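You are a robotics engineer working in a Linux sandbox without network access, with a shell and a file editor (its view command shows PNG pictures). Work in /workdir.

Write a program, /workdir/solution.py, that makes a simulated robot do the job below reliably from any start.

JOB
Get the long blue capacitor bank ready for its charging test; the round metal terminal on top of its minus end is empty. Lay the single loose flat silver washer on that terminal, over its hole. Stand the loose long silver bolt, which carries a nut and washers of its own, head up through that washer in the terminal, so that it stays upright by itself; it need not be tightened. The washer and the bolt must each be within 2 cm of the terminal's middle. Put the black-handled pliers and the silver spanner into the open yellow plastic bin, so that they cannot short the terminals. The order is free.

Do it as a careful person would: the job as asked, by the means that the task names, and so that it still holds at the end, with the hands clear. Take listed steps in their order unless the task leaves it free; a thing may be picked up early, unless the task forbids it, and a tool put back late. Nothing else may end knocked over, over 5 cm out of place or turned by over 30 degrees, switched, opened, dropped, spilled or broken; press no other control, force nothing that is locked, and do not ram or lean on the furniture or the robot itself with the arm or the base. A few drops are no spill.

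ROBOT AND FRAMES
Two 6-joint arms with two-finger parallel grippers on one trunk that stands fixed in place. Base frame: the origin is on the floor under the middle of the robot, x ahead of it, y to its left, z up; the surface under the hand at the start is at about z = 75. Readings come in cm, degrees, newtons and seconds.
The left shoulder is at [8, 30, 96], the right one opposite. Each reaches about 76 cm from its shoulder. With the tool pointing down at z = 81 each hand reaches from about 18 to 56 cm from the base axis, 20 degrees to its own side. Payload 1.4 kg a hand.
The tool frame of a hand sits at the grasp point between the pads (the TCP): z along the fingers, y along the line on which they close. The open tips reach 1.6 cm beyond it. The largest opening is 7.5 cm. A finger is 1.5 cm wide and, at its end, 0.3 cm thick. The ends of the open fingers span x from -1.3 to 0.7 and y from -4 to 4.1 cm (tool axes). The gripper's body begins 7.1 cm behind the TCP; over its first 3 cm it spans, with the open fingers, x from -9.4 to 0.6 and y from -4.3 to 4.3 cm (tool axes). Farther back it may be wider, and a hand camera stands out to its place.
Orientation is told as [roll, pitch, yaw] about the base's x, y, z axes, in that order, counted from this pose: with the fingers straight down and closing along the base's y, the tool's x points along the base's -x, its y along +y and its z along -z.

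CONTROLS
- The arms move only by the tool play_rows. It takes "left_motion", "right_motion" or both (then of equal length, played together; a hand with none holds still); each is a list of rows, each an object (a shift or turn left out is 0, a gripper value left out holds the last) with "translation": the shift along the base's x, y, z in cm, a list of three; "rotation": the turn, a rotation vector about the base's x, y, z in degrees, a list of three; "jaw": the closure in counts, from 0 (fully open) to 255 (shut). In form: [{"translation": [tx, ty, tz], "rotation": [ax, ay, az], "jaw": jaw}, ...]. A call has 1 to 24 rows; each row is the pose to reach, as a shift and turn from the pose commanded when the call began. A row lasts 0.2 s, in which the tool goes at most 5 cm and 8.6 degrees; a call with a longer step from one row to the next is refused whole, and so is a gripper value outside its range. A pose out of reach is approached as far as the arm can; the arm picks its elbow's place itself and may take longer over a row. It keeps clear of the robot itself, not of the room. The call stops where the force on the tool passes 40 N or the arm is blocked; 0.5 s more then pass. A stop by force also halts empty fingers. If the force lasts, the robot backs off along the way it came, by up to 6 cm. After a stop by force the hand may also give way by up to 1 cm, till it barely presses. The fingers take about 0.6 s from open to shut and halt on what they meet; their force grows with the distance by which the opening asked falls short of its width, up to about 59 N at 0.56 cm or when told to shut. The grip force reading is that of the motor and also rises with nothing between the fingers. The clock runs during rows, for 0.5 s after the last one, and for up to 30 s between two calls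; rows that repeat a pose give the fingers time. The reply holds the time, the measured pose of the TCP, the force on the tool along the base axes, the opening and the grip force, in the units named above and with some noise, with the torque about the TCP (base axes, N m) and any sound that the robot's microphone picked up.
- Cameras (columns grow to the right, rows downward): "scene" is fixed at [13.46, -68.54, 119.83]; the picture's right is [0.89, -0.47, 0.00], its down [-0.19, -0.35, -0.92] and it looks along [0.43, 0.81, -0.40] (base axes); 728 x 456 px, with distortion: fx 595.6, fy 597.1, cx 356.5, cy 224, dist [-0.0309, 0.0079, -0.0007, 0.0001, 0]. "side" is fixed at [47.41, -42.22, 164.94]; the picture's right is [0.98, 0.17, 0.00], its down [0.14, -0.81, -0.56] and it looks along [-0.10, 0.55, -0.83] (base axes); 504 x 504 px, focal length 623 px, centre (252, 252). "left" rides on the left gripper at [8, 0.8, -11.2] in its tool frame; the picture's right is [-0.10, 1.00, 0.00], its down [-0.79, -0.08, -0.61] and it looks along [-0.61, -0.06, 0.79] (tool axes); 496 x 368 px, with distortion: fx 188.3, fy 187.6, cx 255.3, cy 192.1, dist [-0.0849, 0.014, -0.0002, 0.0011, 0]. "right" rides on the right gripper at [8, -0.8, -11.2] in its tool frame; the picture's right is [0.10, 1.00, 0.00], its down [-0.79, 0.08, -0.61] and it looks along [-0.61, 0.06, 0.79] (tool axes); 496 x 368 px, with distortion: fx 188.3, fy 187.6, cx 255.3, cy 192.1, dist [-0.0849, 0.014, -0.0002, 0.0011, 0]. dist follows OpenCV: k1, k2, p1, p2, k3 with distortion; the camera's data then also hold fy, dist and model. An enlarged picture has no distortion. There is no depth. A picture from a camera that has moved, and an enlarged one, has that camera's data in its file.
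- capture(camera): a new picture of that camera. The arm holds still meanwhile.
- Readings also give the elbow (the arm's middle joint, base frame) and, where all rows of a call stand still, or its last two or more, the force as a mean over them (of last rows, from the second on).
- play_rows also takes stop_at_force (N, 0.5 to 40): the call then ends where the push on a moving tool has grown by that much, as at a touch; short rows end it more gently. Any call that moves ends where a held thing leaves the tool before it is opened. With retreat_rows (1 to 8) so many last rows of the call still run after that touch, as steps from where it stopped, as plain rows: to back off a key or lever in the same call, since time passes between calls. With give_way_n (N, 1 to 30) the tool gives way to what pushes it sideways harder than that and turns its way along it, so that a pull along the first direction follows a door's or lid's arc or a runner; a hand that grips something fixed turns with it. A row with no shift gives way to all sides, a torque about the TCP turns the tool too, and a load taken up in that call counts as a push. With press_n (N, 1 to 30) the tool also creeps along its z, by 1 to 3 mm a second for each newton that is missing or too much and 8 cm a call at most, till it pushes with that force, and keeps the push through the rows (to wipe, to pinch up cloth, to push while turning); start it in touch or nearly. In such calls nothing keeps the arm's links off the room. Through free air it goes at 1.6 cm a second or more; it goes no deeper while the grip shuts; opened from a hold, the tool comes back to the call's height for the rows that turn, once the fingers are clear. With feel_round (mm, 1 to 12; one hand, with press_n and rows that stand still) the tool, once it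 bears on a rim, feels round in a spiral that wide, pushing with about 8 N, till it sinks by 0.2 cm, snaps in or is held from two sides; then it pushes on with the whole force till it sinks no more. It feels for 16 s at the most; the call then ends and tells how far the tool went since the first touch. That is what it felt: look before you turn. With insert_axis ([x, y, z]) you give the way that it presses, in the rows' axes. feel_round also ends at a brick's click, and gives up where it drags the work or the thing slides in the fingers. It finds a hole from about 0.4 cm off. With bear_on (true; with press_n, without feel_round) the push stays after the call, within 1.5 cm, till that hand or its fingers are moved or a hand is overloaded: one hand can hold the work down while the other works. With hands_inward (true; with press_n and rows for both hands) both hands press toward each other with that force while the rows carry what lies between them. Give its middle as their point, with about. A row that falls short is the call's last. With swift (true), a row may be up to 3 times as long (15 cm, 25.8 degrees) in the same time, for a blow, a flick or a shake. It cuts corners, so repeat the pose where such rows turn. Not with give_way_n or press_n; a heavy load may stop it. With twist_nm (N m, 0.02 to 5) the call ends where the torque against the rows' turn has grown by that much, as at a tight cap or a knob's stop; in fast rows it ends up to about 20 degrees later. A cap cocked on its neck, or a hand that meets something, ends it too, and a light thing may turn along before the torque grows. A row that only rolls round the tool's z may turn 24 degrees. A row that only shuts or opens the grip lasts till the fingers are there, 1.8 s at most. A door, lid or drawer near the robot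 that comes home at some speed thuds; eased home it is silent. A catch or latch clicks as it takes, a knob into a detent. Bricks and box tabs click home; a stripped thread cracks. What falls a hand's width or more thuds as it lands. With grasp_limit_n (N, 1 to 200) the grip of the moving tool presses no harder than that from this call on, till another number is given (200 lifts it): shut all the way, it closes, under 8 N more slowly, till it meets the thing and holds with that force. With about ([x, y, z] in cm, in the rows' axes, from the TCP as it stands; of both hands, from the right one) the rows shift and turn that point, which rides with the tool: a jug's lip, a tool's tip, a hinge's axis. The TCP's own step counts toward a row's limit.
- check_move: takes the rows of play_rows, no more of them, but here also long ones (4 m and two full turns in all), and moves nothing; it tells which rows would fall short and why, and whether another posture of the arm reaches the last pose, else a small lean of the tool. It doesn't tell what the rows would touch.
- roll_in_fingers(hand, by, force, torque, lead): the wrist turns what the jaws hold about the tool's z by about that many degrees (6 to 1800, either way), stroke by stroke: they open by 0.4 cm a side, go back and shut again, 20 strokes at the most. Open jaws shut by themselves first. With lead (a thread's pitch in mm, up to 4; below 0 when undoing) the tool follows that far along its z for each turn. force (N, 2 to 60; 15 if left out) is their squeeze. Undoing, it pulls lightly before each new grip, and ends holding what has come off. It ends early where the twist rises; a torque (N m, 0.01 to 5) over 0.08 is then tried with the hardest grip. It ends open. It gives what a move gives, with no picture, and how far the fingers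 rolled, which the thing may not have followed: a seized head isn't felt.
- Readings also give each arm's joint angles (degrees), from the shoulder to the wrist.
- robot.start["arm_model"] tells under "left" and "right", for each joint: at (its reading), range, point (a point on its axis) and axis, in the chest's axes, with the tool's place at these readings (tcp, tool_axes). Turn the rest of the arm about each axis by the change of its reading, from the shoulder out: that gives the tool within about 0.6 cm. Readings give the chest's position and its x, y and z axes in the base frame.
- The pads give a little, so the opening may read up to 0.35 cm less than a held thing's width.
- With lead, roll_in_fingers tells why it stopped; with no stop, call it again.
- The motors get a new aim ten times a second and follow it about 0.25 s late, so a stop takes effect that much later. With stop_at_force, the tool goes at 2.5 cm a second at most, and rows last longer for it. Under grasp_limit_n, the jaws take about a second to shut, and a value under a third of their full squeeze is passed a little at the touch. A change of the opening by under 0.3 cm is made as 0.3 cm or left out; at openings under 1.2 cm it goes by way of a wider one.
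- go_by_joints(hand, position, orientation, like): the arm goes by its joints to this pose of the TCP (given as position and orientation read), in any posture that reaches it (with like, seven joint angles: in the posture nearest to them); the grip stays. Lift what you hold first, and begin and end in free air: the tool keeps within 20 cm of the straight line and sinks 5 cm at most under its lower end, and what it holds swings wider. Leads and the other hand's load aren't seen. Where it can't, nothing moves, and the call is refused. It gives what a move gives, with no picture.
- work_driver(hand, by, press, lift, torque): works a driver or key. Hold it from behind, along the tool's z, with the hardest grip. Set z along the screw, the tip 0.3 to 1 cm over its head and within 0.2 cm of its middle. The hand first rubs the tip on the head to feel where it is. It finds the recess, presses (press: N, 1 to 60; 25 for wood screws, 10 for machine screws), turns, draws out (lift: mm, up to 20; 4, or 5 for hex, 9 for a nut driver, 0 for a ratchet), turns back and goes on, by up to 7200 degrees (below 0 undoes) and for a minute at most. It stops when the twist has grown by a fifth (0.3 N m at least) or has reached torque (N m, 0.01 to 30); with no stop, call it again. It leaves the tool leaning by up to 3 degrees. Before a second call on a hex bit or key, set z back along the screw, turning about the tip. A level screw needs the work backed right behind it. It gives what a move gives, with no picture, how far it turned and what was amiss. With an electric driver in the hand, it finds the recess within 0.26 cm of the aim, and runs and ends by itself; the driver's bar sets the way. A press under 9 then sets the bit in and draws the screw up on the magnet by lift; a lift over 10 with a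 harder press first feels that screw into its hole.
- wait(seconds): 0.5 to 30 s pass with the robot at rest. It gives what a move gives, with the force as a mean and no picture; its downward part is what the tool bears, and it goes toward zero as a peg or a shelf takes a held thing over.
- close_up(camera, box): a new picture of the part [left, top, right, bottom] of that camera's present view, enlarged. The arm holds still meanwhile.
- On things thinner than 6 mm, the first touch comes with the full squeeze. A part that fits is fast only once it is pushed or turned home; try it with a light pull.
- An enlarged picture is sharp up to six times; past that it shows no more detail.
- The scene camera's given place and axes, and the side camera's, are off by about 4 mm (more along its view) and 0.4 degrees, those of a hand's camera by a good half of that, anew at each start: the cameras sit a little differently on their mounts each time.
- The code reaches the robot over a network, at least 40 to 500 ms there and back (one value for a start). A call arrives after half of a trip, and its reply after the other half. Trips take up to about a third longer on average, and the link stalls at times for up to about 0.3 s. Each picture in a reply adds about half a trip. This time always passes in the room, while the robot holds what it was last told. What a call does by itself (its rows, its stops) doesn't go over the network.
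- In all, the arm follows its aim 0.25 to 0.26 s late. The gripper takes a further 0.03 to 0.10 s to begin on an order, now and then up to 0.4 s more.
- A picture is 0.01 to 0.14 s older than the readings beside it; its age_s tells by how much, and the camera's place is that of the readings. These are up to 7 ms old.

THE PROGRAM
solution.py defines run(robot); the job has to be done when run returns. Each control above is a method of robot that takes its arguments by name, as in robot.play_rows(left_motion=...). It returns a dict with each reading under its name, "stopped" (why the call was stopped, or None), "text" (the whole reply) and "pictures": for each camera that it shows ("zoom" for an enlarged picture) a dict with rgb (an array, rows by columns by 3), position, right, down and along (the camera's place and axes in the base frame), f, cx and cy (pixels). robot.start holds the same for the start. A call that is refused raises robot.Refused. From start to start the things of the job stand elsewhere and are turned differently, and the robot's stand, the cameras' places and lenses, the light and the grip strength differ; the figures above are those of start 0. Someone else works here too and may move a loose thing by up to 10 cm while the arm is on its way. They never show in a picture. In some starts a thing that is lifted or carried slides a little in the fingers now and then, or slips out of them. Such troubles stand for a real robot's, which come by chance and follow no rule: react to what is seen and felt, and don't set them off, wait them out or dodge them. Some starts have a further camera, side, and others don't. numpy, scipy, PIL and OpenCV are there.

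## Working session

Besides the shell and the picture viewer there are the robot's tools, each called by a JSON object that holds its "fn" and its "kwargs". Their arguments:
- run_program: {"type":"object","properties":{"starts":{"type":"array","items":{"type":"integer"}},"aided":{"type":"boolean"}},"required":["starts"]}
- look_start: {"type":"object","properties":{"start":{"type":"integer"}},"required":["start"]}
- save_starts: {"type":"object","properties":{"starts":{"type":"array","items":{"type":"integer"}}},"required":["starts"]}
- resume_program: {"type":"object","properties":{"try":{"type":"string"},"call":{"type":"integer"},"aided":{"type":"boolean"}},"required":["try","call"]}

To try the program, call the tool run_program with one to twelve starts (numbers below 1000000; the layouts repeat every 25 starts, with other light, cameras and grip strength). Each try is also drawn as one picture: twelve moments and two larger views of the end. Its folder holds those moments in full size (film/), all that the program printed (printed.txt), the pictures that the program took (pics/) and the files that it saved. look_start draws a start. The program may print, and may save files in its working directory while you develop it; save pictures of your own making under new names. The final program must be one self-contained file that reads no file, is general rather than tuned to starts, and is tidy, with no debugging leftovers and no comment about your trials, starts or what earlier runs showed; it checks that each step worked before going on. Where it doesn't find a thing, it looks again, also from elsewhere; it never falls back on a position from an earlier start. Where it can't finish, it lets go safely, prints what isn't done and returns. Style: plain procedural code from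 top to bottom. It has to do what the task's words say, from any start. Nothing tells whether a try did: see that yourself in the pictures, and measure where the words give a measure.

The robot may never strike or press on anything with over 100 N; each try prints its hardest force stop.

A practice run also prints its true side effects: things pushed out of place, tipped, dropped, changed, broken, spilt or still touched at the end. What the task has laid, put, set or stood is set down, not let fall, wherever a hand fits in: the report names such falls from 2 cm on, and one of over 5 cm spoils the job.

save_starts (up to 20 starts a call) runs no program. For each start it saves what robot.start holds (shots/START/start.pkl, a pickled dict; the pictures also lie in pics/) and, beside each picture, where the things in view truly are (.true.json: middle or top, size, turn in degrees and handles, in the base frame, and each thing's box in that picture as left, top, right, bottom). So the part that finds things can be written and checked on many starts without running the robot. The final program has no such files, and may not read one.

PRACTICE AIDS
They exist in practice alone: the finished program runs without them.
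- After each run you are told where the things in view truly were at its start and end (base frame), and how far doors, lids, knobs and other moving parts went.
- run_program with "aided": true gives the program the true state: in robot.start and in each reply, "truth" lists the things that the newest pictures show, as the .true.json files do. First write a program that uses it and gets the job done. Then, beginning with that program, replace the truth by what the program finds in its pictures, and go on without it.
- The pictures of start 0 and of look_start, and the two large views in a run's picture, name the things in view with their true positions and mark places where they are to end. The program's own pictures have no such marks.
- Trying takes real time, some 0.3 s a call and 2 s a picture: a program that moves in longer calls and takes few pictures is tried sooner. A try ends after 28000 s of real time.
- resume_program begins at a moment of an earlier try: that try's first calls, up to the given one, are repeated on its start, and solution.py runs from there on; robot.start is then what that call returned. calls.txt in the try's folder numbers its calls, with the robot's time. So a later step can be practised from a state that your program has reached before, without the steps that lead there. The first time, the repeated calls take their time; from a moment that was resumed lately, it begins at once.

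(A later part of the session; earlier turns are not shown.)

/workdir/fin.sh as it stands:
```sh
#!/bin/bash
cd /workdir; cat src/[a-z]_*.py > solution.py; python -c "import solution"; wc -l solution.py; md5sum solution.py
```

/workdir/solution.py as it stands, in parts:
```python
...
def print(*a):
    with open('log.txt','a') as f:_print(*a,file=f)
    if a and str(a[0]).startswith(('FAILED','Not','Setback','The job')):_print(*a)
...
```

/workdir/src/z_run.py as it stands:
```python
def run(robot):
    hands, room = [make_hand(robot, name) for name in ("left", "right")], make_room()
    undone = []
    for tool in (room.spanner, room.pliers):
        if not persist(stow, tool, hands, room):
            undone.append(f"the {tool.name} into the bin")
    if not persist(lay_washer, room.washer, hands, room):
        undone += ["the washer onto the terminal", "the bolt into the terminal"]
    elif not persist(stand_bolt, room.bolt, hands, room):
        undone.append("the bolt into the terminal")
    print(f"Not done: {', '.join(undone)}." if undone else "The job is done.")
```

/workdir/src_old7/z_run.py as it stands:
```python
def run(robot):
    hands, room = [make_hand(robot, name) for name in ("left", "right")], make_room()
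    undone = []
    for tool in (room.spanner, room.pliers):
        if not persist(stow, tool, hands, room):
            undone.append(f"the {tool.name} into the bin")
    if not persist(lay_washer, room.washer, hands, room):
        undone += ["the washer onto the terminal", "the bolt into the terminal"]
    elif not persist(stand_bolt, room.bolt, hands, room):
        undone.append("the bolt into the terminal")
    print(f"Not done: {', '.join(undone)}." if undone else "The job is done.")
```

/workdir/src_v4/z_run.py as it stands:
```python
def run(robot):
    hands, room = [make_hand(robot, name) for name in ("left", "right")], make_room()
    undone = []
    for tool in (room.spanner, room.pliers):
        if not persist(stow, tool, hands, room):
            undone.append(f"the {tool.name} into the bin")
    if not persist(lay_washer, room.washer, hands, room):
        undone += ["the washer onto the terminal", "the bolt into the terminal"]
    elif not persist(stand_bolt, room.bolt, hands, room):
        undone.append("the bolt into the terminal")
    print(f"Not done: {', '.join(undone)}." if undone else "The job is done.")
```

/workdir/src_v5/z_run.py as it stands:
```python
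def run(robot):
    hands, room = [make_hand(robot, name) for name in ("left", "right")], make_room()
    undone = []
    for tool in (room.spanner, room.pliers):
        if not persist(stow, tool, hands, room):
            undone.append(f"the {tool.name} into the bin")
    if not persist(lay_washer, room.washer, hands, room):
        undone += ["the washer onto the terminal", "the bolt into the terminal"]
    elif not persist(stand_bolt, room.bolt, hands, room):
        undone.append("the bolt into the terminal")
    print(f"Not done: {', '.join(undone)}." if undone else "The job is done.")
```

{"fn": "run_program", "kwargs": {"starts": [261,263,295,265]}}

```text
start 261: the program ran to its end; ended at 750 s after 433 calls; force stops 0; side effects: none; picture: runs/084_start261/film.png
truly, at the start (base frame, cm): washer middle [53.0, 10.0, 75.1], turned -90.0 degrees; supercapacitor bank middle [43.5, 34.9, 82.1], turned -82.0 degrees; minus terminal bolt middle [34.0, 25.0, 78.4], turned -90.0 degrees; pliers middle [38.8, 10.1, 75.6], turned 81.0 degrees; parts bin middle [53.0, -12.0, 81.2], turned -90.0 degrees; spanner middle [34.8, -13.2, 75.4], turned 66.0 degrees; minus terminal nut middle [34.0, 25.0, 76.5], turned to 90.0 degrees (shut 0.0, open 12470.0); minus terminal washer middle [34.0, 25.0, 75.8], slid to -0.02 (shut 0.0, open 4.3); marker pen middle [47.0, -34.0, 75.9], turned 7.0 degrees; pen middle [45.0, -41.0, 75.5], turned -6.0 degrees; glass fuse middle [57.0, -23.5, 75.3], turned -65.0 degrees; plus terminal washer middle [41.3, 50.6, 89.4], slid to -0.0 (shut 0.0, open 2.7); plus spring washer middle [41.3, 50.6, 89.6], slid to 0.03 (shut 0.0, open 2.8); plus terminal nut middle [41.3, 50.6, 90.0], turned to 90.0 degrees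 (shut 0.0, open 7862.0); plus terminal bolt middle [41.3, 50.6, 91.1], turned -82.0 degrees; pliers handle middle [36.7, 10.3, 75.6], turned to 5.0 degrees (shut 0.0, open 34.0)
truly, at the end (base frame, cm): washer middle [45.8, 18.3, 89.4], turned -92.0 degrees; supercapacitor bank middle [43.4, 34.9, 82.1], turned -82.0 degrees; minus terminal bolt middle [45.8, 18.3, 92.5], turned 110.0 degrees; pliers middle [52.9, -11.7, 76.5], turned 3.0 degrees; parts bin middle [53.0, -12.0, 81.2], turned -90.0 degrees; spanner middle [52.8, -14.2, 75.8], turned -6.0 degrees; minus terminal nut middle [45.8, 18.3, 90.6], turned to 90.0 degrees (shut 0.0, open 12470.0); minus spring washer middle [45.8, 18.3, 90.1], slid to 0.03 (shut 0.0, open 4.4); plus terminal bolt middle [41.3, 50.6, 91.1], turned -82.0 degrees; minus terminal washer middle [45.8, 18.3, 89.9], slid to -0.02 (shut 0.0, open 4.3); plus terminal nut middle [41.3, 50.6, 90.0], turned to 90.0 degrees (shut 0.0, open 7862.0); plus terminal washer middle [41.3, 50.6, 89.4], slid to -0.0 (shut 0.0, open 2.7); pen middle [45.0, -41.0, 75.5], turned -6.0 degrees; marker pen middle [47.0, -34.0, 75.9], turned 7.0 degrees; adapter minus wire middle [53.0, 36.6, 75.2]; adapter plus wire middle [51.4, 44.0, 75.4]
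truly, parts that move: minus terminal nut turns from 0 (shut) to 12470 (open) degrees: 90 at the start, 90 to 90 on the way, 90 at the end; minus terminal washer slides from 0 (shut) to 43 (open) mm: -0.2 at the start, -0.2 to -0.2 on the way, -0.2 at the end; plus terminal washer slides from 0 (shut) to 27 (open) mm: -0 at the start, -0 to -0 on the way, -0 at the end; plus spring washer slides from 0 (shut) to 28 (open) mm: 0.3 at the start, 0.3 to 0.3 on the way, 0.3 at the end; plus terminal nut turns from 0 (shut) to 7862 (open) degrees: 90 at the start, 90 to 90 on the way, 90 at the end; pliers handle turns from 0 (shut) to 34 (open) degrees: 5 at the start, -0 to 5 on the way, 0.1 at the end; black alligator clip lever turns from 0 (shut) to 38 (open) degrees: -0 at the start, -0 to -0 on the way, -0 at the end; multimeter range dial turns from 0 (shut) to 180 (open) degrees: 54 at the start, 54 to 54 on the way, 54 at the end
Setback with the spanner: stopped in row 9 (right hand): the held thing left the tool; the commanded pose is now the measured one.
The job is done.

start 263: the program ran to its end; ended at 873 s after 490 calls; force stops 0; side effects: none; picture: runs/084_start263/film.png
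truly, at the start (base frame, cm): washer middle [48.0, 5.0, 75.1], turned -90.0 degrees; supercapacitor bank middle [38.5, 29.9, 82.1], turned -82.0 degrees; minus terminal bolt middle [29.0, 20.0, 78.4], turned -90.0 degrees; pliers middle [33.8, 5.1, 75.6], turned 81.0 degrees; parts bin middle [46.5, -17.3, 81.2], turned -92.0 degrees; spanner middle [29.6, -17.5, 75.4], turned -88.0 degrees; marker pen middle [42.0, -39.0, 75.9], turned 7.0 degrees; minus terminal nut middle [29.0, 20.0, 76.5], turned to 90.0 degrees (shut 0.0, open 12470.0); minus terminal washer middle [29.0, 20.0, 75.8], slid to -0.02 (shut 0.0, open 4.3); plus terminal washer middle [36.3, 45.6, 89.4], slid to -0.0 (shut 0.0, open 2.7); plus spring washer middle [36.3, 45.6, 89.6], slid to 0.03 (shut 0.0, open 2.8); plus terminal nut middle [36.3, 45.6, 90.0], turned to 90.0 degrees (shut 0.0, open 7862.0); plus terminal bolt middle [36.3, 45.6, 91.1], turned -82.0 degrees; glass fuse middle [52.0, -28.5, 75.3], turned -65.0 degrees; pen middle [40.0, -46.0, 75.5], turned -6.0 degrees; ceramic fuse middle [56.0, -29.7, 75.3], turned -105.0 degrees
truly, at the end (base frame, cm): washer middle [40.9, 13.3, 89.4], turned -103.0 degrees; supercapacitor bank middle [38.5, 29.9, 82.1], turned -82.0 degrees; minus terminal bolt middle [40.8, 13.3, 92.5], turned 101.0 degrees; pliers middle [46.6, -17.2, 76.4], turned 0.0 degrees; parts bin middle [46.5, -17.3, 81.2], turned -91.0 degrees; spanner middle [46.1, -19.8, 75.8], turned -3.0 degrees; plus terminal bolt middle [36.3, 45.6, 91.1], turned -82.0 degrees; plus terminal nut middle [36.3, 45.6, 90.0], turned to 90.0 degrees (shut 0.0, open 7862.0); plus terminal washer middle [36.3, 45.6, 89.4], slid to -0.0 (shut 0.0, open 2.7); minus terminal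 nut middle [40.8, 13.3, 90.6], turned to 90.0 degrees (shut 0.0, open 12470.0); minus spring washer middle [40.8, 13.3, 90.1], slid to 0.03 (shut 0.0, open 4.4); minus terminal washer middle [40.8, 13.3, 89.9], slid to -0.02 (shut 0.0, open 4.3); marker pen middle [42.0, -39.0, 75.9], turned 7.0 degrees; pen middle [40.0, -46.0, 75.5], turned -6.0 degrees; adapter plus wire middle [46.4, 39.0, 75.4]; adapter minus wire middle [48.0, 31.6, 75.2]
truly, parts that move: minus terminal nut turns from 0 (shut) to 12470 (open) degrees: 90 at the start, 90 to 90 on the way, 90 at the end; minus terminal washer slides from 0 (shut) to 43 (open) mm: -0.2 at the start, -0.2 to -0.2 on the way, -0.2 at the end; plus terminal washer slides from 0 (shut) to 27 (open) mm: -0 at the start, -0 to -0 on the way, -0 at the end; plus spring washer slides from 0 (shut) to 28 (open) mm: 0.3 at the start, 0.3 to 0.3 on the way, 0.3 at the end; plus terminal nut turns from 0 (shut) to 7862 (open) degrees: 90 at the start, 90 to 90 on the way, 90 at the end; pliers handle turns from 0 (shut) to 34 (open) degrees: 5 at the start, -0 to 5 on the way, 0.1 at the end; black alligator clip lever turns from 0 (shut) to 38 (open) degrees: -0 at the start, -0 to -0 on the way, -0 at the end; multimeter range dial turns from 0 (shut) to 180 (open) degrees: 54 at the start, 54 to 54 on the way, 54 at the end
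Setback with the spanner: the spanner cannot be seen in the expected place.
The job is done.

start 295: the program ran to its end; ended at 777 s after 423 calls; force stops 0; side effects: none; picture: runs/084_start295/film.png
truly, at the start (base frame, cm): washer middle [58.0, 10.0, 75.1], turned -90.0 degrees; supercapacitor bank middle [48.5, 34.9, 82.1], turned -82.0 degrees; minus terminal bolt middle [39.0, 25.0, 78.4], turned -90.0 degrees; pliers middle [43.8, 10.1, 75.6], turned 81.0 degrees; parts bin middle [58.0, -12.0, 81.2], turned -90.0 degrees; spanner middle [42.2, -13.7, 75.4], turned -93.0 degrees; minus terminal nut middle [39.0, 25.0, 76.5], turned to 90.0 degrees (shut 0.0, open 12470.0); minus terminal washer middle [39.0, 25.0, 75.8], slid to -0.02 (shut 0.0, open 4.3); marker pen middle [52.0, -34.0, 75.9], turned 7.0 degrees; pen middle [50.0, -41.0, 75.5], turned -6.0 degrees; plus terminal washer middle [46.3, 50.6, 89.4], slid to -0.0 (shut 0.0, open 2.7); plus spring washer middle [46.3, 50.6, 89.6], slid to 0.03 (shut 0.0, open 2.8); plus terminal nut middle [46.3, 50.6, 90.0], turned to 90.0 degrees (shut 0.0, open 7862.0); plus terminal bolt middle [46.3, 50.6, 91.1], turned -82.0 degrees; pliers handle middle [41.7, 10.3, 75.6], turned to 5.0 degrees (shut 0.0, open 34.0); adapter minus wire middle [58.0, 36.6, 75.2]
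truly, at the end (base frame, cm): washer middle [50.8, 18.4, 89.4], turned -91.0 degrees; supercapacitor bank middle [48.4, 34.9, 82.1], turned -82.0 degrees; minus terminal bolt middle [50.8, 18.3, 92.5], turned 107.0 degrees; pliers middle [57.4, -11.8, 76.3], turned 2.0 degrees; parts bin middle [58.0, -11.9, 81.2], turned -90.0 degrees; spanner middle [56.7, -14.2, 75.8], turned 175.0 degrees; plus terminal bolt middle [46.3, 50.6, 91.1], turned -82.0 degrees; plus terminal nut middle [46.3, 50.6, 90.0], turned to 90.0 degrees (shut 0.0, open 7862.0); minus terminal nut middle [50.8, 18.3, 90.6], turned to 90.0 degrees (shut 0.0, open 12470.0); plus terminal washer middle [46.3, 50.6, 89.4], slid to -0.0 (shut 0.0, open 2.7); minus spring washer middle [50.8, 18.3, 90.1], slid to 0.03 (shut 0.0, open 4.4); minus terminal washer middle [50.8, 18.3, 89.9], slid to -0.02 (shut 0.0, open 4.3); pen middle [50.0, -41.0, 75.5], turned -6.0 degrees; marker pen middle [52.0, -34.0, 75.9], turned 7.0 degrees; adapter minus wire middle [58.0, 36.6, 75.2]; adapter plus wire middle [56.4, 44.0, 75.4]
truly, parts that move: minus terminal nut turns from 0 (shut) to 12470 (open) degrees: 90 at the start, 90 to 90 on the way, 90 at the end; minus terminal washer slides from 0 (shut) to 43 (open) mm: -0.2 at the start, -0.2 to -0.2 on the way, -0.2 at the end; plus terminal washer slides from 0 (shut) to 27 (open) mm: -0 at the start, -0 to -0 on the way, -0 at the end; plus spring washer slides from 0 (shut) to 28 (open) mm: 0.3 at the start, 0.3 to 0.3 on the way, 0.3 at the end; plus terminal nut turns from 0 (shut) to 7862 (open) degrees: 90 at the start, 90 to 90 on the way, 90 at the end; pliers handle turns from 0 (shut) to 34 (open) degrees: 5 at the start, -0 to 5 on the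 way, 0.2 at the end; black alligator clip lever turns from 0 (shut) to 38 (open) degrees: -0 at the start, -0 to -0 on the way, -0 at the end; minus spring washer slides from 0 (shut) to 44 (open) mm: 0.3 at the start, 0.3 to 0.3 on the way, 0.3 at the end
The job is done.

start 265: the program ran to its end; ended at 696 s after 394 calls; force stops 0; side effects: none; picture: runs/084_start265/film.png
truly, at the start (base frame, cm): washer middle [53.0, 5.0, 75.1], turned -90.0 degrees; supercapacitor bank middle [43.5, 29.9, 82.1], turned -82.0 degrees; minus terminal bolt middle [34.0, 20.0, 78.4], turned -90.0 degrees; pliers middle [38.8, 5.1, 75.6], turned 81.0 degrees; parts bin middle [53.0, -17.0, 81.2], turned -90.0 degrees; spanner middle [35.0, -14.8, 75.4], turned -111.0 degrees; minus terminal nut middle [34.0, 20.0, 76.5], turned to 90.0 degrees (shut 0.0, open 12470.0); minus terminal washer middle [34.0, 20.0, 75.8], slid to -0.02 (shut 0.0, open 4.3); marker pen middle [47.0, -39.0, 75.9], turned 7.0 degrees; plus terminal washer middle [41.3, 45.6, 89.4], slid to -0.0 (shut 0.0, open 2.7); plus spring washer middle [41.3, 45.6, 89.6], slid to 0.03 (shut 0.0, open 2.8); plus terminal nut middle [41.3, 45.6, 90.0], turned to 90.0 degrees (shut 0.0, open 7862.0); plus terminal bolt middle [41.3, 45.6, 91.1], turned -82.0 degrees; pen middle [45.0, -46.0, 75.5], turned -6.0 degrees; glass fuse middle [57.0, -28.5, 75.3], turned -65.0 degrees; ceramic fuse middle [61.0, -29.7, 75.3], turned -105.0 degrees
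truly, at the end (base frame, cm): washer middle [45.8, 13.3, 89.4], turned -103.0 degrees; supercapacitor bank middle [43.4, 29.9, 82.1], turned -82.0 degrees; minus terminal bolt middle [45.8, 13.3, 92.5], turned 101.0 degrees; pliers middle [52.4, -17.0, 76.3], turned 2.0 degrees; parts bin middle [53.0, -16.9, 81.2], turned -90.0 degrees; spanner middle [52.2, -19.3, 75.8], turned 174.0 degrees; plus terminal bolt middle [41.3, 45.6, 91.1], turned -82.0 degrees; plus terminal nut middle [41.3, 45.6, 90.0], turned to 90.0 degrees (shut 0.0, open 7862.0); plus terminal washer middle [41.3, 45.6, 89.4], slid to -0.0 (shut 0.0, open 2.7); minus terminal nut middle [45.8, 13.3, 90.6], turned to 90.0 degrees (shut 0.0, open 12470.0); minus spring washer middle [45.8, 13.3, 90.1], slid to 0.03 (shut 0.0, open 4.4); minus terminal washer middle [45.8, 13.3, 89.9], slid to -0.02 (shut 0.0, open 4.3); marker pen middle [47.0, -39.0, 75.9], turned 7.0 degrees; pen middle [45.0, -46.0, 75.5], turned -6.0 degrees; adapter plus wire middle [51.4, 39.0, 75.4]; adapter minus wire middle [53.0, 31.6, 75.2]
truly, parts that move: minus terminal nut turns from 0 (shut) to 12470 (open) degrees: 90 at the start, 90 to 90 on the way, 90 at the end; minus terminal washer slides from 0 (shut) to 43 (open) mm: -0.2 at the start, -0.2 to -0.2 on the way, -0.2 at the end; plus terminal washer slides from 0 (shut) to 27 (open) mm: -0 at the start, -0 to -0 on the way, -0 at the end; plus spring washer slides from 0 (shut) to 28 (open) mm: 0.3 at the start, 0.3 to 0.3 on the way, 0.3 at the end; plus terminal nut turns from 0 (shut) to 7862 (open) degrees: 90 at the start, 90 to 90 on the way, 90 at the end; pliers handle turns from 0 (shut) to 34 (open) degrees: 5 at the start, -0 to 5 on the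 way, 0.3 at the end; black alligator clip lever turns from 0 (shut) to 38 (open) degrees: -0 at the start, -0 to -0 on the way, -0 at the end; multimeter range dial turns from 0 (shut) to 180 (open) degrees: 54 at the start, 54 to 54 on the way, 54 at the end
The job is done.
```

```bash
cd /workdir && for s in 261 263; do echo == $s; grep -n -B8 -A6 "Setback" runs/084_start$s/log.txt | cut -c1-200; done; for s in 261 263 295 265; do echo == $s; grep -n -i "bolt" runs/084_start$s/log.txt | cut -c1-170 | head -14; done
```

```text
== 261
7-  93 spanner ok   0.38 [ 34.62 -13.04  75.37   0.     0.    65.89   0.  ] d [-0.24 -0.06 -0.22  1.46] w 3.15 tip [ 35.04 -13.14  81.01]
8-     settle 1 None
9-  96 spanner ok   0.36 [ 34.69 -13.03  75.56   0.     0.    65.75   0.  ] d [ 0.06  0.01  0.19 -0.15] w 3.15 tip [ 34.5  -13.28  77.16]
10-     settle 1 None
11-  99 spanner ok   0.36 [ 34.67 -13.03  75.52   0.     0.    65.81   0.  ] d [-0.01  0.   -0.04  0.06] w 3.15 tip [ 34.52 -13.3   75.58]
12-     settle 1 None
13-  108 spanner held 0.48 0.47 [ 34.31 -13.01  75.24   0.03   0.05  65.57   0.  ] w 1.26 in [ 0.16 -0.09  1.44]
14-   call 109 play_rows stopped: stopped in row 9 (right hand): the held thing left the tool; the commanded pose is now the measured one
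15:Setback with the spanner: stopped in row 9 (right hand): the held thing left the tool; the commanded pose is now the measured one.
16-  122 spanner ok   0.47 [ 34.49 -13.13  75.53   0.     0.    62.21   0.  ] d [-0.07 -0.    0.13 -3.36] w 7.48 tip [ 32.45 -14.41  99.45]
17-  plan [  -0.2   22.7   15.9   -1.4    0.2    0.5    1.8    0.  -186.7   -0.3   -6.4] 0.4
18-  126 spanner ok   0.38 [ 34.37 -13.21  75.38   0.     0.    62.35   0.  ] d [-0.12 -0.08 -0.15  0.14] w 3.23 tip [ 34.71 -13.29  81.12]
19-     settle 1 None
20-  129 spanner ok   0.37 [ 34.27 -13.1   75.41   0.     0.    63.35   0.  ] d [-0.1   0.11  0.03  1.  ] w 3.23 tip [ 34.21 -13.49  77.28]
21-     settle 1 None
== 263
2-  85 terminal ok   0.59 [40.77 13.41 89.52  0.    0.    0.    0.  ] d [-0.07 -0.45  0.22  0.  ] w 7.5 tip [38.79 15.04 99.43]
3-bank [ 38.43  30.05  75.     0.     0.   278.     0.  ] bin [ 46.22 -17.46  74.88   0.     0.   178.33   0.  ]
4-checkpoint mapped call 87
5-  90 spanner ok   0.45 [ 29.31 -17.38  75.45   0.     0.   271.54   0.  ] d [-0.02  0.12  0.05 -0.46] w 7.5 tip [ 26.72 -19.05  99.31]
6-  plan [   0.  -175.     7.5   -2.1   -0.4    0.6    2.     0.1   -1.8    0.2    6.8] 0.6
7-  94 spanner ok   0.50 [ 29.15 -17.41  75.63   0.     0.   271.94   0.  ] d [-0.17 -0.02  0.17  0.4 ] w 3.23 tip [ 29.52 -17.27  80.88]
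8-     settle 1 None
9-  97 spanner MISS 0.04 [ 29.92 -17.41  75.53   0.     0.   273.79   1.  ] d [ 0.77 -0.   -0.09  1.85] w 3.23 tip [ 29.12 -17.41  77.35]
10:Setback with the spanner: the spanner cannot be seen in the expected place.
11-matches [908, 680]
12-bank [ 38.43  30.05  75.     0.     0.   278.     0.  ] bin [ 46.32 -17.29  74.87   0.     0.   178.47   0.  ]
13-  193 spanner MISS 0.13 [ 30.41 -18.56  75.9    0.     0.   270.6    0.  ] d [ 1.27 -1.15  0.27 -1.35] w 7.5 tip [ 26.68 -18.83  99.31]
14-  196 spanner ok   0.49 [ 32.35 -24.47  75.33   0.     0.   271.93   0.  ] d [ 0.01  0.03 -0.07 -0.07] w 7.5 tip [ 29.47 -24.93  99.3 ]
15-  plan [   0.8  -66.1    0.    -0.1   -6.9    1.3    2.2    0.  -178.7    2.4   -6.3] 2.2
16-  201 spanner ok   0.52 [ 32.03 -24.71  75.62   0.     0.   272.21   0.  ] d [-0.32 -0.24  0.29  0.28] w 3.21 tip [ 32.72 -25.27  80.6 ]
== 261
79:  306 bolt ok   0.58 [33.93 24.94 74.89  0.02  0.01  0.    0.  ] d [-0.07 -0.23 -0.11  0.  ] w 7.46 tip [32.27 25.51 99.24]
81:  310 bolt ok   0.58 [33.82 24.76 75.1   0.02  0.01  0.    0.  ] d [-0.11 -0.18  0.21  0.  ] w 3.23 tip [34.12 25.5  84.02]
83:  315 bolt ok   0.61 [33.89 24.83 75.07  0.02  0.01  0.    0.  ] d [ 0.06  0.07 -0.03  0.  ] w 3.23 tip [33.67 25.41 80.76]
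85:  324 bolt ok   0.55 [33.9  24.83 75.1   0.02  0.01  0.    0.  ] d [0.01 0.   0.03 0.  ] w 3.23 tip [33.86 25.34 78.97]
87:  336 bolt held 0.56 0.56 [33.85 24.77 75.1   0.03  0.01  0.    0.  ] w 1.51 in [ 0.72 -0.08  5.49]
88:  340 bolt held 0.59 0.59 [33.67 24.85 77.95  0.04  0.01 -0.05  0.  ] w 1.51 in [ 0.7  -0.12  5.47]
90:  344 bolt held 0.57 0.57 [47.2  18.37 91.68  0.01  0.   68.35  0.  ] w 1.51 in [ 0.77 -0.09  5.44]
94:  357 bolt held 0.55 0.55 [45.92 18.29 89.28  0.    0.01 68.49  0.  ] w 1.51 in [ 0.8  -0.15  5.39]
95:  363 bolt held 0.55 0.55 [45.87 18.28 89.36  0.01  0.01  9.15  0.  ] w 1.51 in [ 0.71 -0.16  5.32]
106:  431 bolt ok   0.59 [45.85 18.19 89.26  0.02  0.02  9.15  0.  ] d [-0.02 -0.09 -0.1   0.  ] w 3.15 tip [45.62 18.96 99.69]
107:checkpoint bolt call 433
== 263
77:  371 bolt ok   0.57 [28.83 19.94 74.87  0.02  0.    0.    0.  ] d [-0.17 -0.06 -0.13  0.  ] w 7.47 tip [26.69 20.98 99.43]
79:  375 bolt ok   0.56 [28.9  19.96 75.05  0.02  0.01  0.    0.  ] d [0.07 0.02 0.18 0.  ] w 3.25 tip [28.93 20.5  84.16]
81:  380 bolt ok   0.64 [28.98 19.85 74.96  0.01 -0.    0.    0.  ] d [ 0.08 -0.11 -0.09  0.  ] w 3.25 tip [28.9  20.44 80.69]
83:  387 bolt ok   0.59 [28.96 19.87 75.    0.01 -0.    0.    0.  ] d [-0.03  0.03  0.05  0.  ] w 3.25 tip [28.95 20.2  78.89]
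85:  394 bolt held 0.59 0.59 [28.99 19.87 74.94 -0.   -0.01 -0.    0.  ] w 1.5 in [0.77 0.06 5.57]
86:  398 bolt held 0.62 0.61 [29.07 19.99 77.88  0.   -0.01 -0.02  0.  ] w 1.5 in [0.76 0.09 5.53]
88:  402 bolt held 0.68 0.68 [42.28 12.93 92.17 -0.01  0.   59.94  0.  ] w 1.5 in [0.72 0.09 5.45]
92:  415 bolt held 0.57 0.57 [40.83 13.49 89.42  0.01  0.   60.74  0.  ] w 1.5 in [0.99 0.03 5.28]
93:  421 bolt held 0.53 0.53 [40.85 13.54 89.46  0.01  0.02  1.38  0.  ] w 1.5 in [1.04 0.07 5.22]
104:  488 bolt ok   0.58 [40.85 13.48 89.38  0.01  0.02  1.38  0.  ] d [ 0.   -0.06 -0.08  0.  ] w 3.14 tip [40.9  13.62 99.05]
105:checkpoint bolt call 490
== 295
71:  298 bolt ok   0.63 [38.97 24.93 74.96  0.02  0.    0.    0.  ] d [-0.03 -0.07 -0.04  0.  ] w 7.46 tip [35.84 25.56 99.42]
73:  302 bolt ok   0.57 [38.85 24.93 74.95  0.02  0.    0.    0.  ] d [-0.12  0.01 -0.01  0.  ] w 3.17 tip [39.17 25.28 84.26]
75:  306 bolt ok   0.55 [38.83 24.91 74.97  0.02 -0.01  0.    0.  ] d [-0.01 -0.03  0.02  0.  ] w 3.17 tip [38.83 25.32 80.59]
77:  313 bolt ok   0.53 [38.85 24.84 74.97  0.01 -0.01  0.    0.  ] d [ 0.02 -0.07 -0.    0.  ] w 3.17 tip [38.76 25.29 78.93]
79:  321 bolt held 0.51 0.52 [38.84 24.85 74.95  0.01 -0.01 -0.    0.  ] w 1.52 in [ 1.17 -0.02  5.45]
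80:  325 bolt held 0.55 0.55 [38.54 24.88 77.78  0.01 -0.01  0.1   0.  ] w 1.52 in [ 1.15 -0.    5.43]
82:  329 bolt held 0.63 0.63 [52.35 18.29 91.5   0.01  0.   70.56  0.  ] w 1.52 in [ 1.1  -0.06  5.38]
86:  342 bolt held 0.60 0.60 [51.06 18.34 89.05  0.02 -0.01 70.99  0.  ] w 1.49 in [ 1.29 -0.03  5.35]
87:  348 bolt held 0.56 0.56 [50.87 18.44 89.08  0.03 -0.03 11.18  0.  ] w 1.49 in [ 1.46 -0.05  5.28]
98:  421 bolt ok   0.53 [50.95 18.38 89.17  0.01  0.01 11.18  0.  ] d [ 0.08 -0.05  0.1   0.  ] w 3.14 tip [51.   18.59 98.8 ]
99:checkpoint bolt call 423
== 265
69:  267 bolt ok   0.58 [33.69 20.1  74.88  0.01 -0.    0.    0.  ] d [-0.15  0.1  -0.12  0.  ] w 7.5 tip [21.25 20.37 99.44]
71:  271 bolt ok   0.60 [33.82 19.79 74.84  0.02  0.    0.    0.  ] d [ 0.13 -0.31 -0.04  0.  ] w 3.22 tip [33.71 20.48 84.22]
73:  276 bolt ok   0.64 [33.9  19.74 74.71  0.02 -0.01  0.    0.  ] d [ 0.09 -0.05 -0.13  0.  ] w 3.22 tip [33.78 20.2  80.55]
75:  282 bolt ok   0.57 [33.87 19.72 74.83  0.02 -0.01  0.    0.  ] d [-0.03 -0.01  0.11  0.  ] w 3.22 tip [33.89 20.12 78.66]
77:  293 bolt held 0.58 0.58 [33.91 19.71 74.77  0.01 -0.02  0.    0.  ] w 1.52 in [0.87 0.02 5.55]
78:  297 bolt held 0.60 0.60 [33.7  19.76 77.62  0.02 -0.02  0.04  0.  ] w 1.55 in [ 0.84 -0.05  5.55]
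80:  301 bolt held 0.59 0.59 [47.29 13.5  91.81 -0.01  0.01 65.21  0.  ] w 1.55 in [ 0.97 -0.02  5.38]
84:  314 bolt held 0.56 0.56 [45.75 13.4  89.19  0.02  0.   62.04  0.  ] w 1.49 in [ 1.22 -0.04  5.22]
85:  320 bolt held 0.47 0.46 [45.78 13.22 88.97  0.03 -0.03  2.87  0.  ] w 1.49 in [ 1.1  -0.09  5.48]
96:  392 bolt ok   0.52 [45.85 13.29 89.16  0.01  0.01  2.87  0.  ] d [0.06 0.06 0.19 0.  ] w 3.16 tip [45.91 13.69 98.74]
97:checkpoint bolt call 394
```

View /workdir/runs/084_start261/film.png

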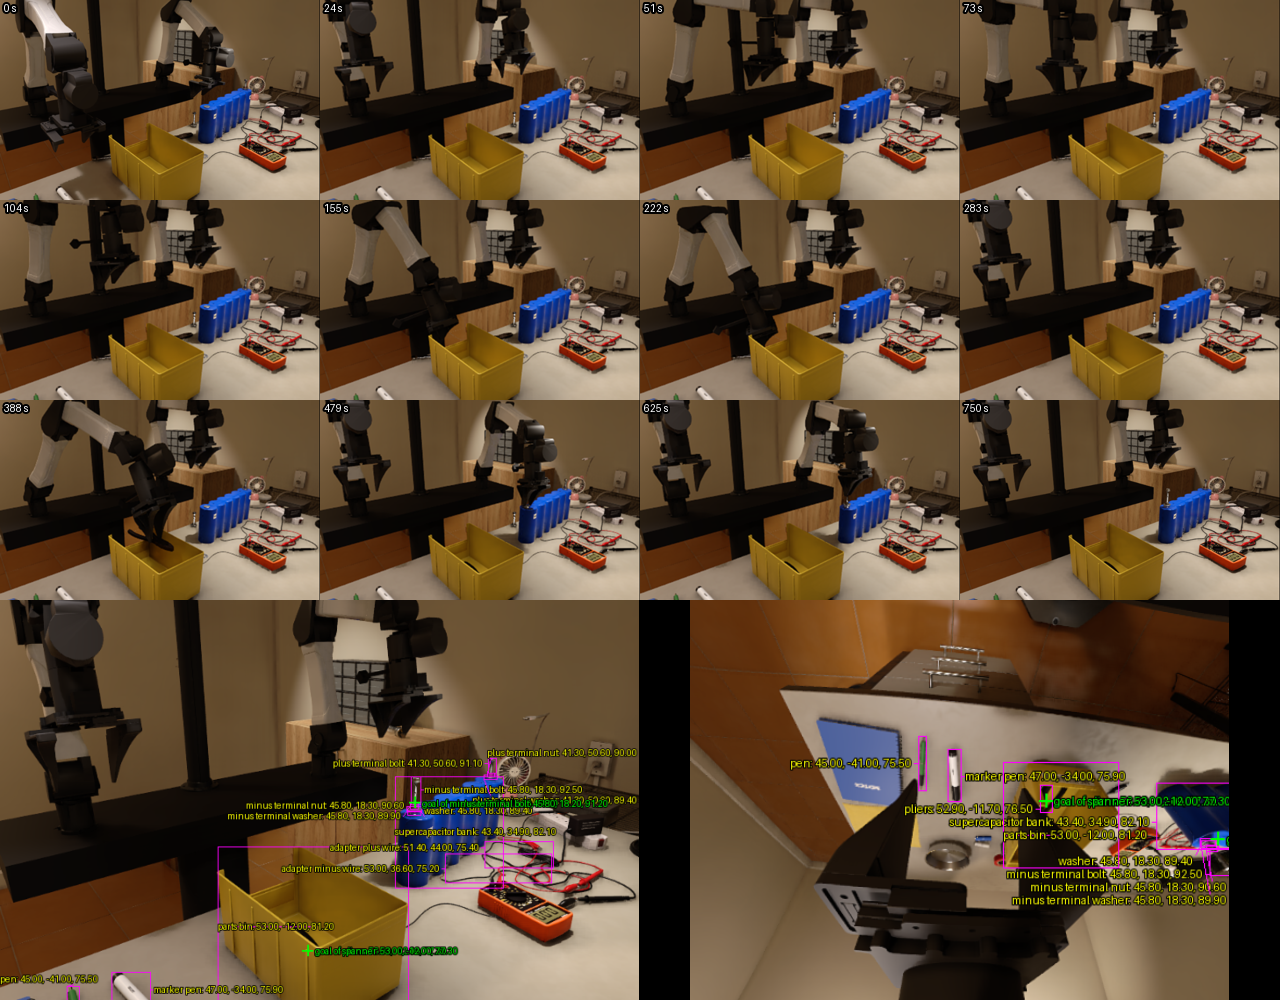

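```bash
cd /workdir && python - <<'E'
import re,glob
for f in sorted(glob.glob('src/[a-z]_*.py')):
    s=open(f).read().rstrip('\n')+'\n'
    s=re.sub(r'\n{4,}','\n\n\n',s)
    if not f.endswith('z_run.py'): s+='\n\n'
    open(f,'w').write(s)
E
./fin.sh && cp solution.py final_v6.py && rm -rf src_v6 && cp -r src src_v6
awk 'length>120{print FILENAME": "FNR}' solution.py
grep -n -E "open\(|pickle|import os|imwrite|\.save|truth|print\(|start [0-9]|trial|debug" solution.py
python -m pyflakes solution.py 2>&1 | head; python - <<'E'
import ast,re
s=open('/workdir/solution.py').read()
t=ast.parse(s)
names=[n.name for n in t.body if isinstance(n,(ast.FunctionDef,ast.ClassDef))]+[x.id for n in t.body if isinstance(n,ast.Assign) for tt in n.targets for x in ast.walk(tt) if isinstance(x,ast.Name)]
print('unused:',[n for n in names if len(re.findall(r'\b'+n+r'\b',s))<2])
print('dups:',[n for n in set(names) if names.count(n)>1])
E
ls runs | sed 's/.*start//' | sort -n | uniq | tr '\n' ' '
```

```text
1557 solution.py
6b978908946074c8aa1cfabac2db3ad1  solution.py
761:def footprint(views, colour, size):
881:    trials = random.uniform(low, high, (count, 60, len(low)))
883:        costs = cost(np.vstack(trials).T).reshape(count, -1) + (((trials - preferred) / slack) ** 2).sum(2)
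884:        best = trials[np.arange(count), costs.argmin(1)]
886:        trials = np.clip(best[:, None] + spread * (high - low) * steps, low, high)
887:        trials[:, 0] = best
1191:    bank_score, bank = footprint(views, blue, (37.4, 6.2, 13.6))
1192:    bin_score, box = footprint(views, yellow, (23, 14.5, 12.3))
1536:            print(f"Setback with the {thing.name}: {trouble}.")
1557:    print(f"Not done: {', '.join(undone)}." if undone else "The job is done.")
python3.13: No module named pyflakes
unused: []
dups: []
0 1 2 3 4 5 6 7 8 9 10 11 12 13 14 15 16 17 18 19 20 21 22 23 24 25 26 28 32 100 101 103 105 106 107 108 117 120 202 204 209 210 211 212 213 214 215 216 218 219 225 226 228 230 231 232 233 242 245 246 247 248 249 252 253 254 259 260 261 262 263 264 265 270 278 295 
```

```bash
cd /workdir && sed -i 's/\btrials\b/crowd/g' src/g_plan.py && ./fin.sh && cp solution.py final_v6.py && rm -rf src_v6 && cp -r src src_v6 && sed -n 872,892p solution.py
```

```text
1557 solution.py
c1a90227d777327e65fb38dafa281e71  solution.py

def choose(cost, ranges):
    """The values with the least cost, by several random searches side by side, and that cost.

    Each range is: lowest, highest, preferred value, and the departure from it that costs 1.
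    """
    random = np.random.default_rng(0)
    low, high, preferred, slack = np.array(ranges, float).T
    count = 4 * np.count_nonzero(high > low)
    crowd = random.uniform(low, high, (count, 60, len(low)))
    for spread in np.geomspace(0.25, 0.01, count // 2 + 4):
        costs = cost(np.vstack(crowd).T).reshape(count, -1) + (((crowd - preferred) / slack) ** 2).sum(2)
        best = crowd[np.arange(count), costs.argmin(1)]
        steps = random.normal(size=(count, 16, len(low))) * (random.random((count, 16, len(low))) < 0.5)
        crowd = np.clip(best[:, None] + spread * (high - low) * steps, low, high)
        crowd[:, 0] = best
    values = best[costs.min(1).argmin()]
    return values, cost(values[:, None])[0]


def vantage(hand, room, spots, swing=0.0):
```

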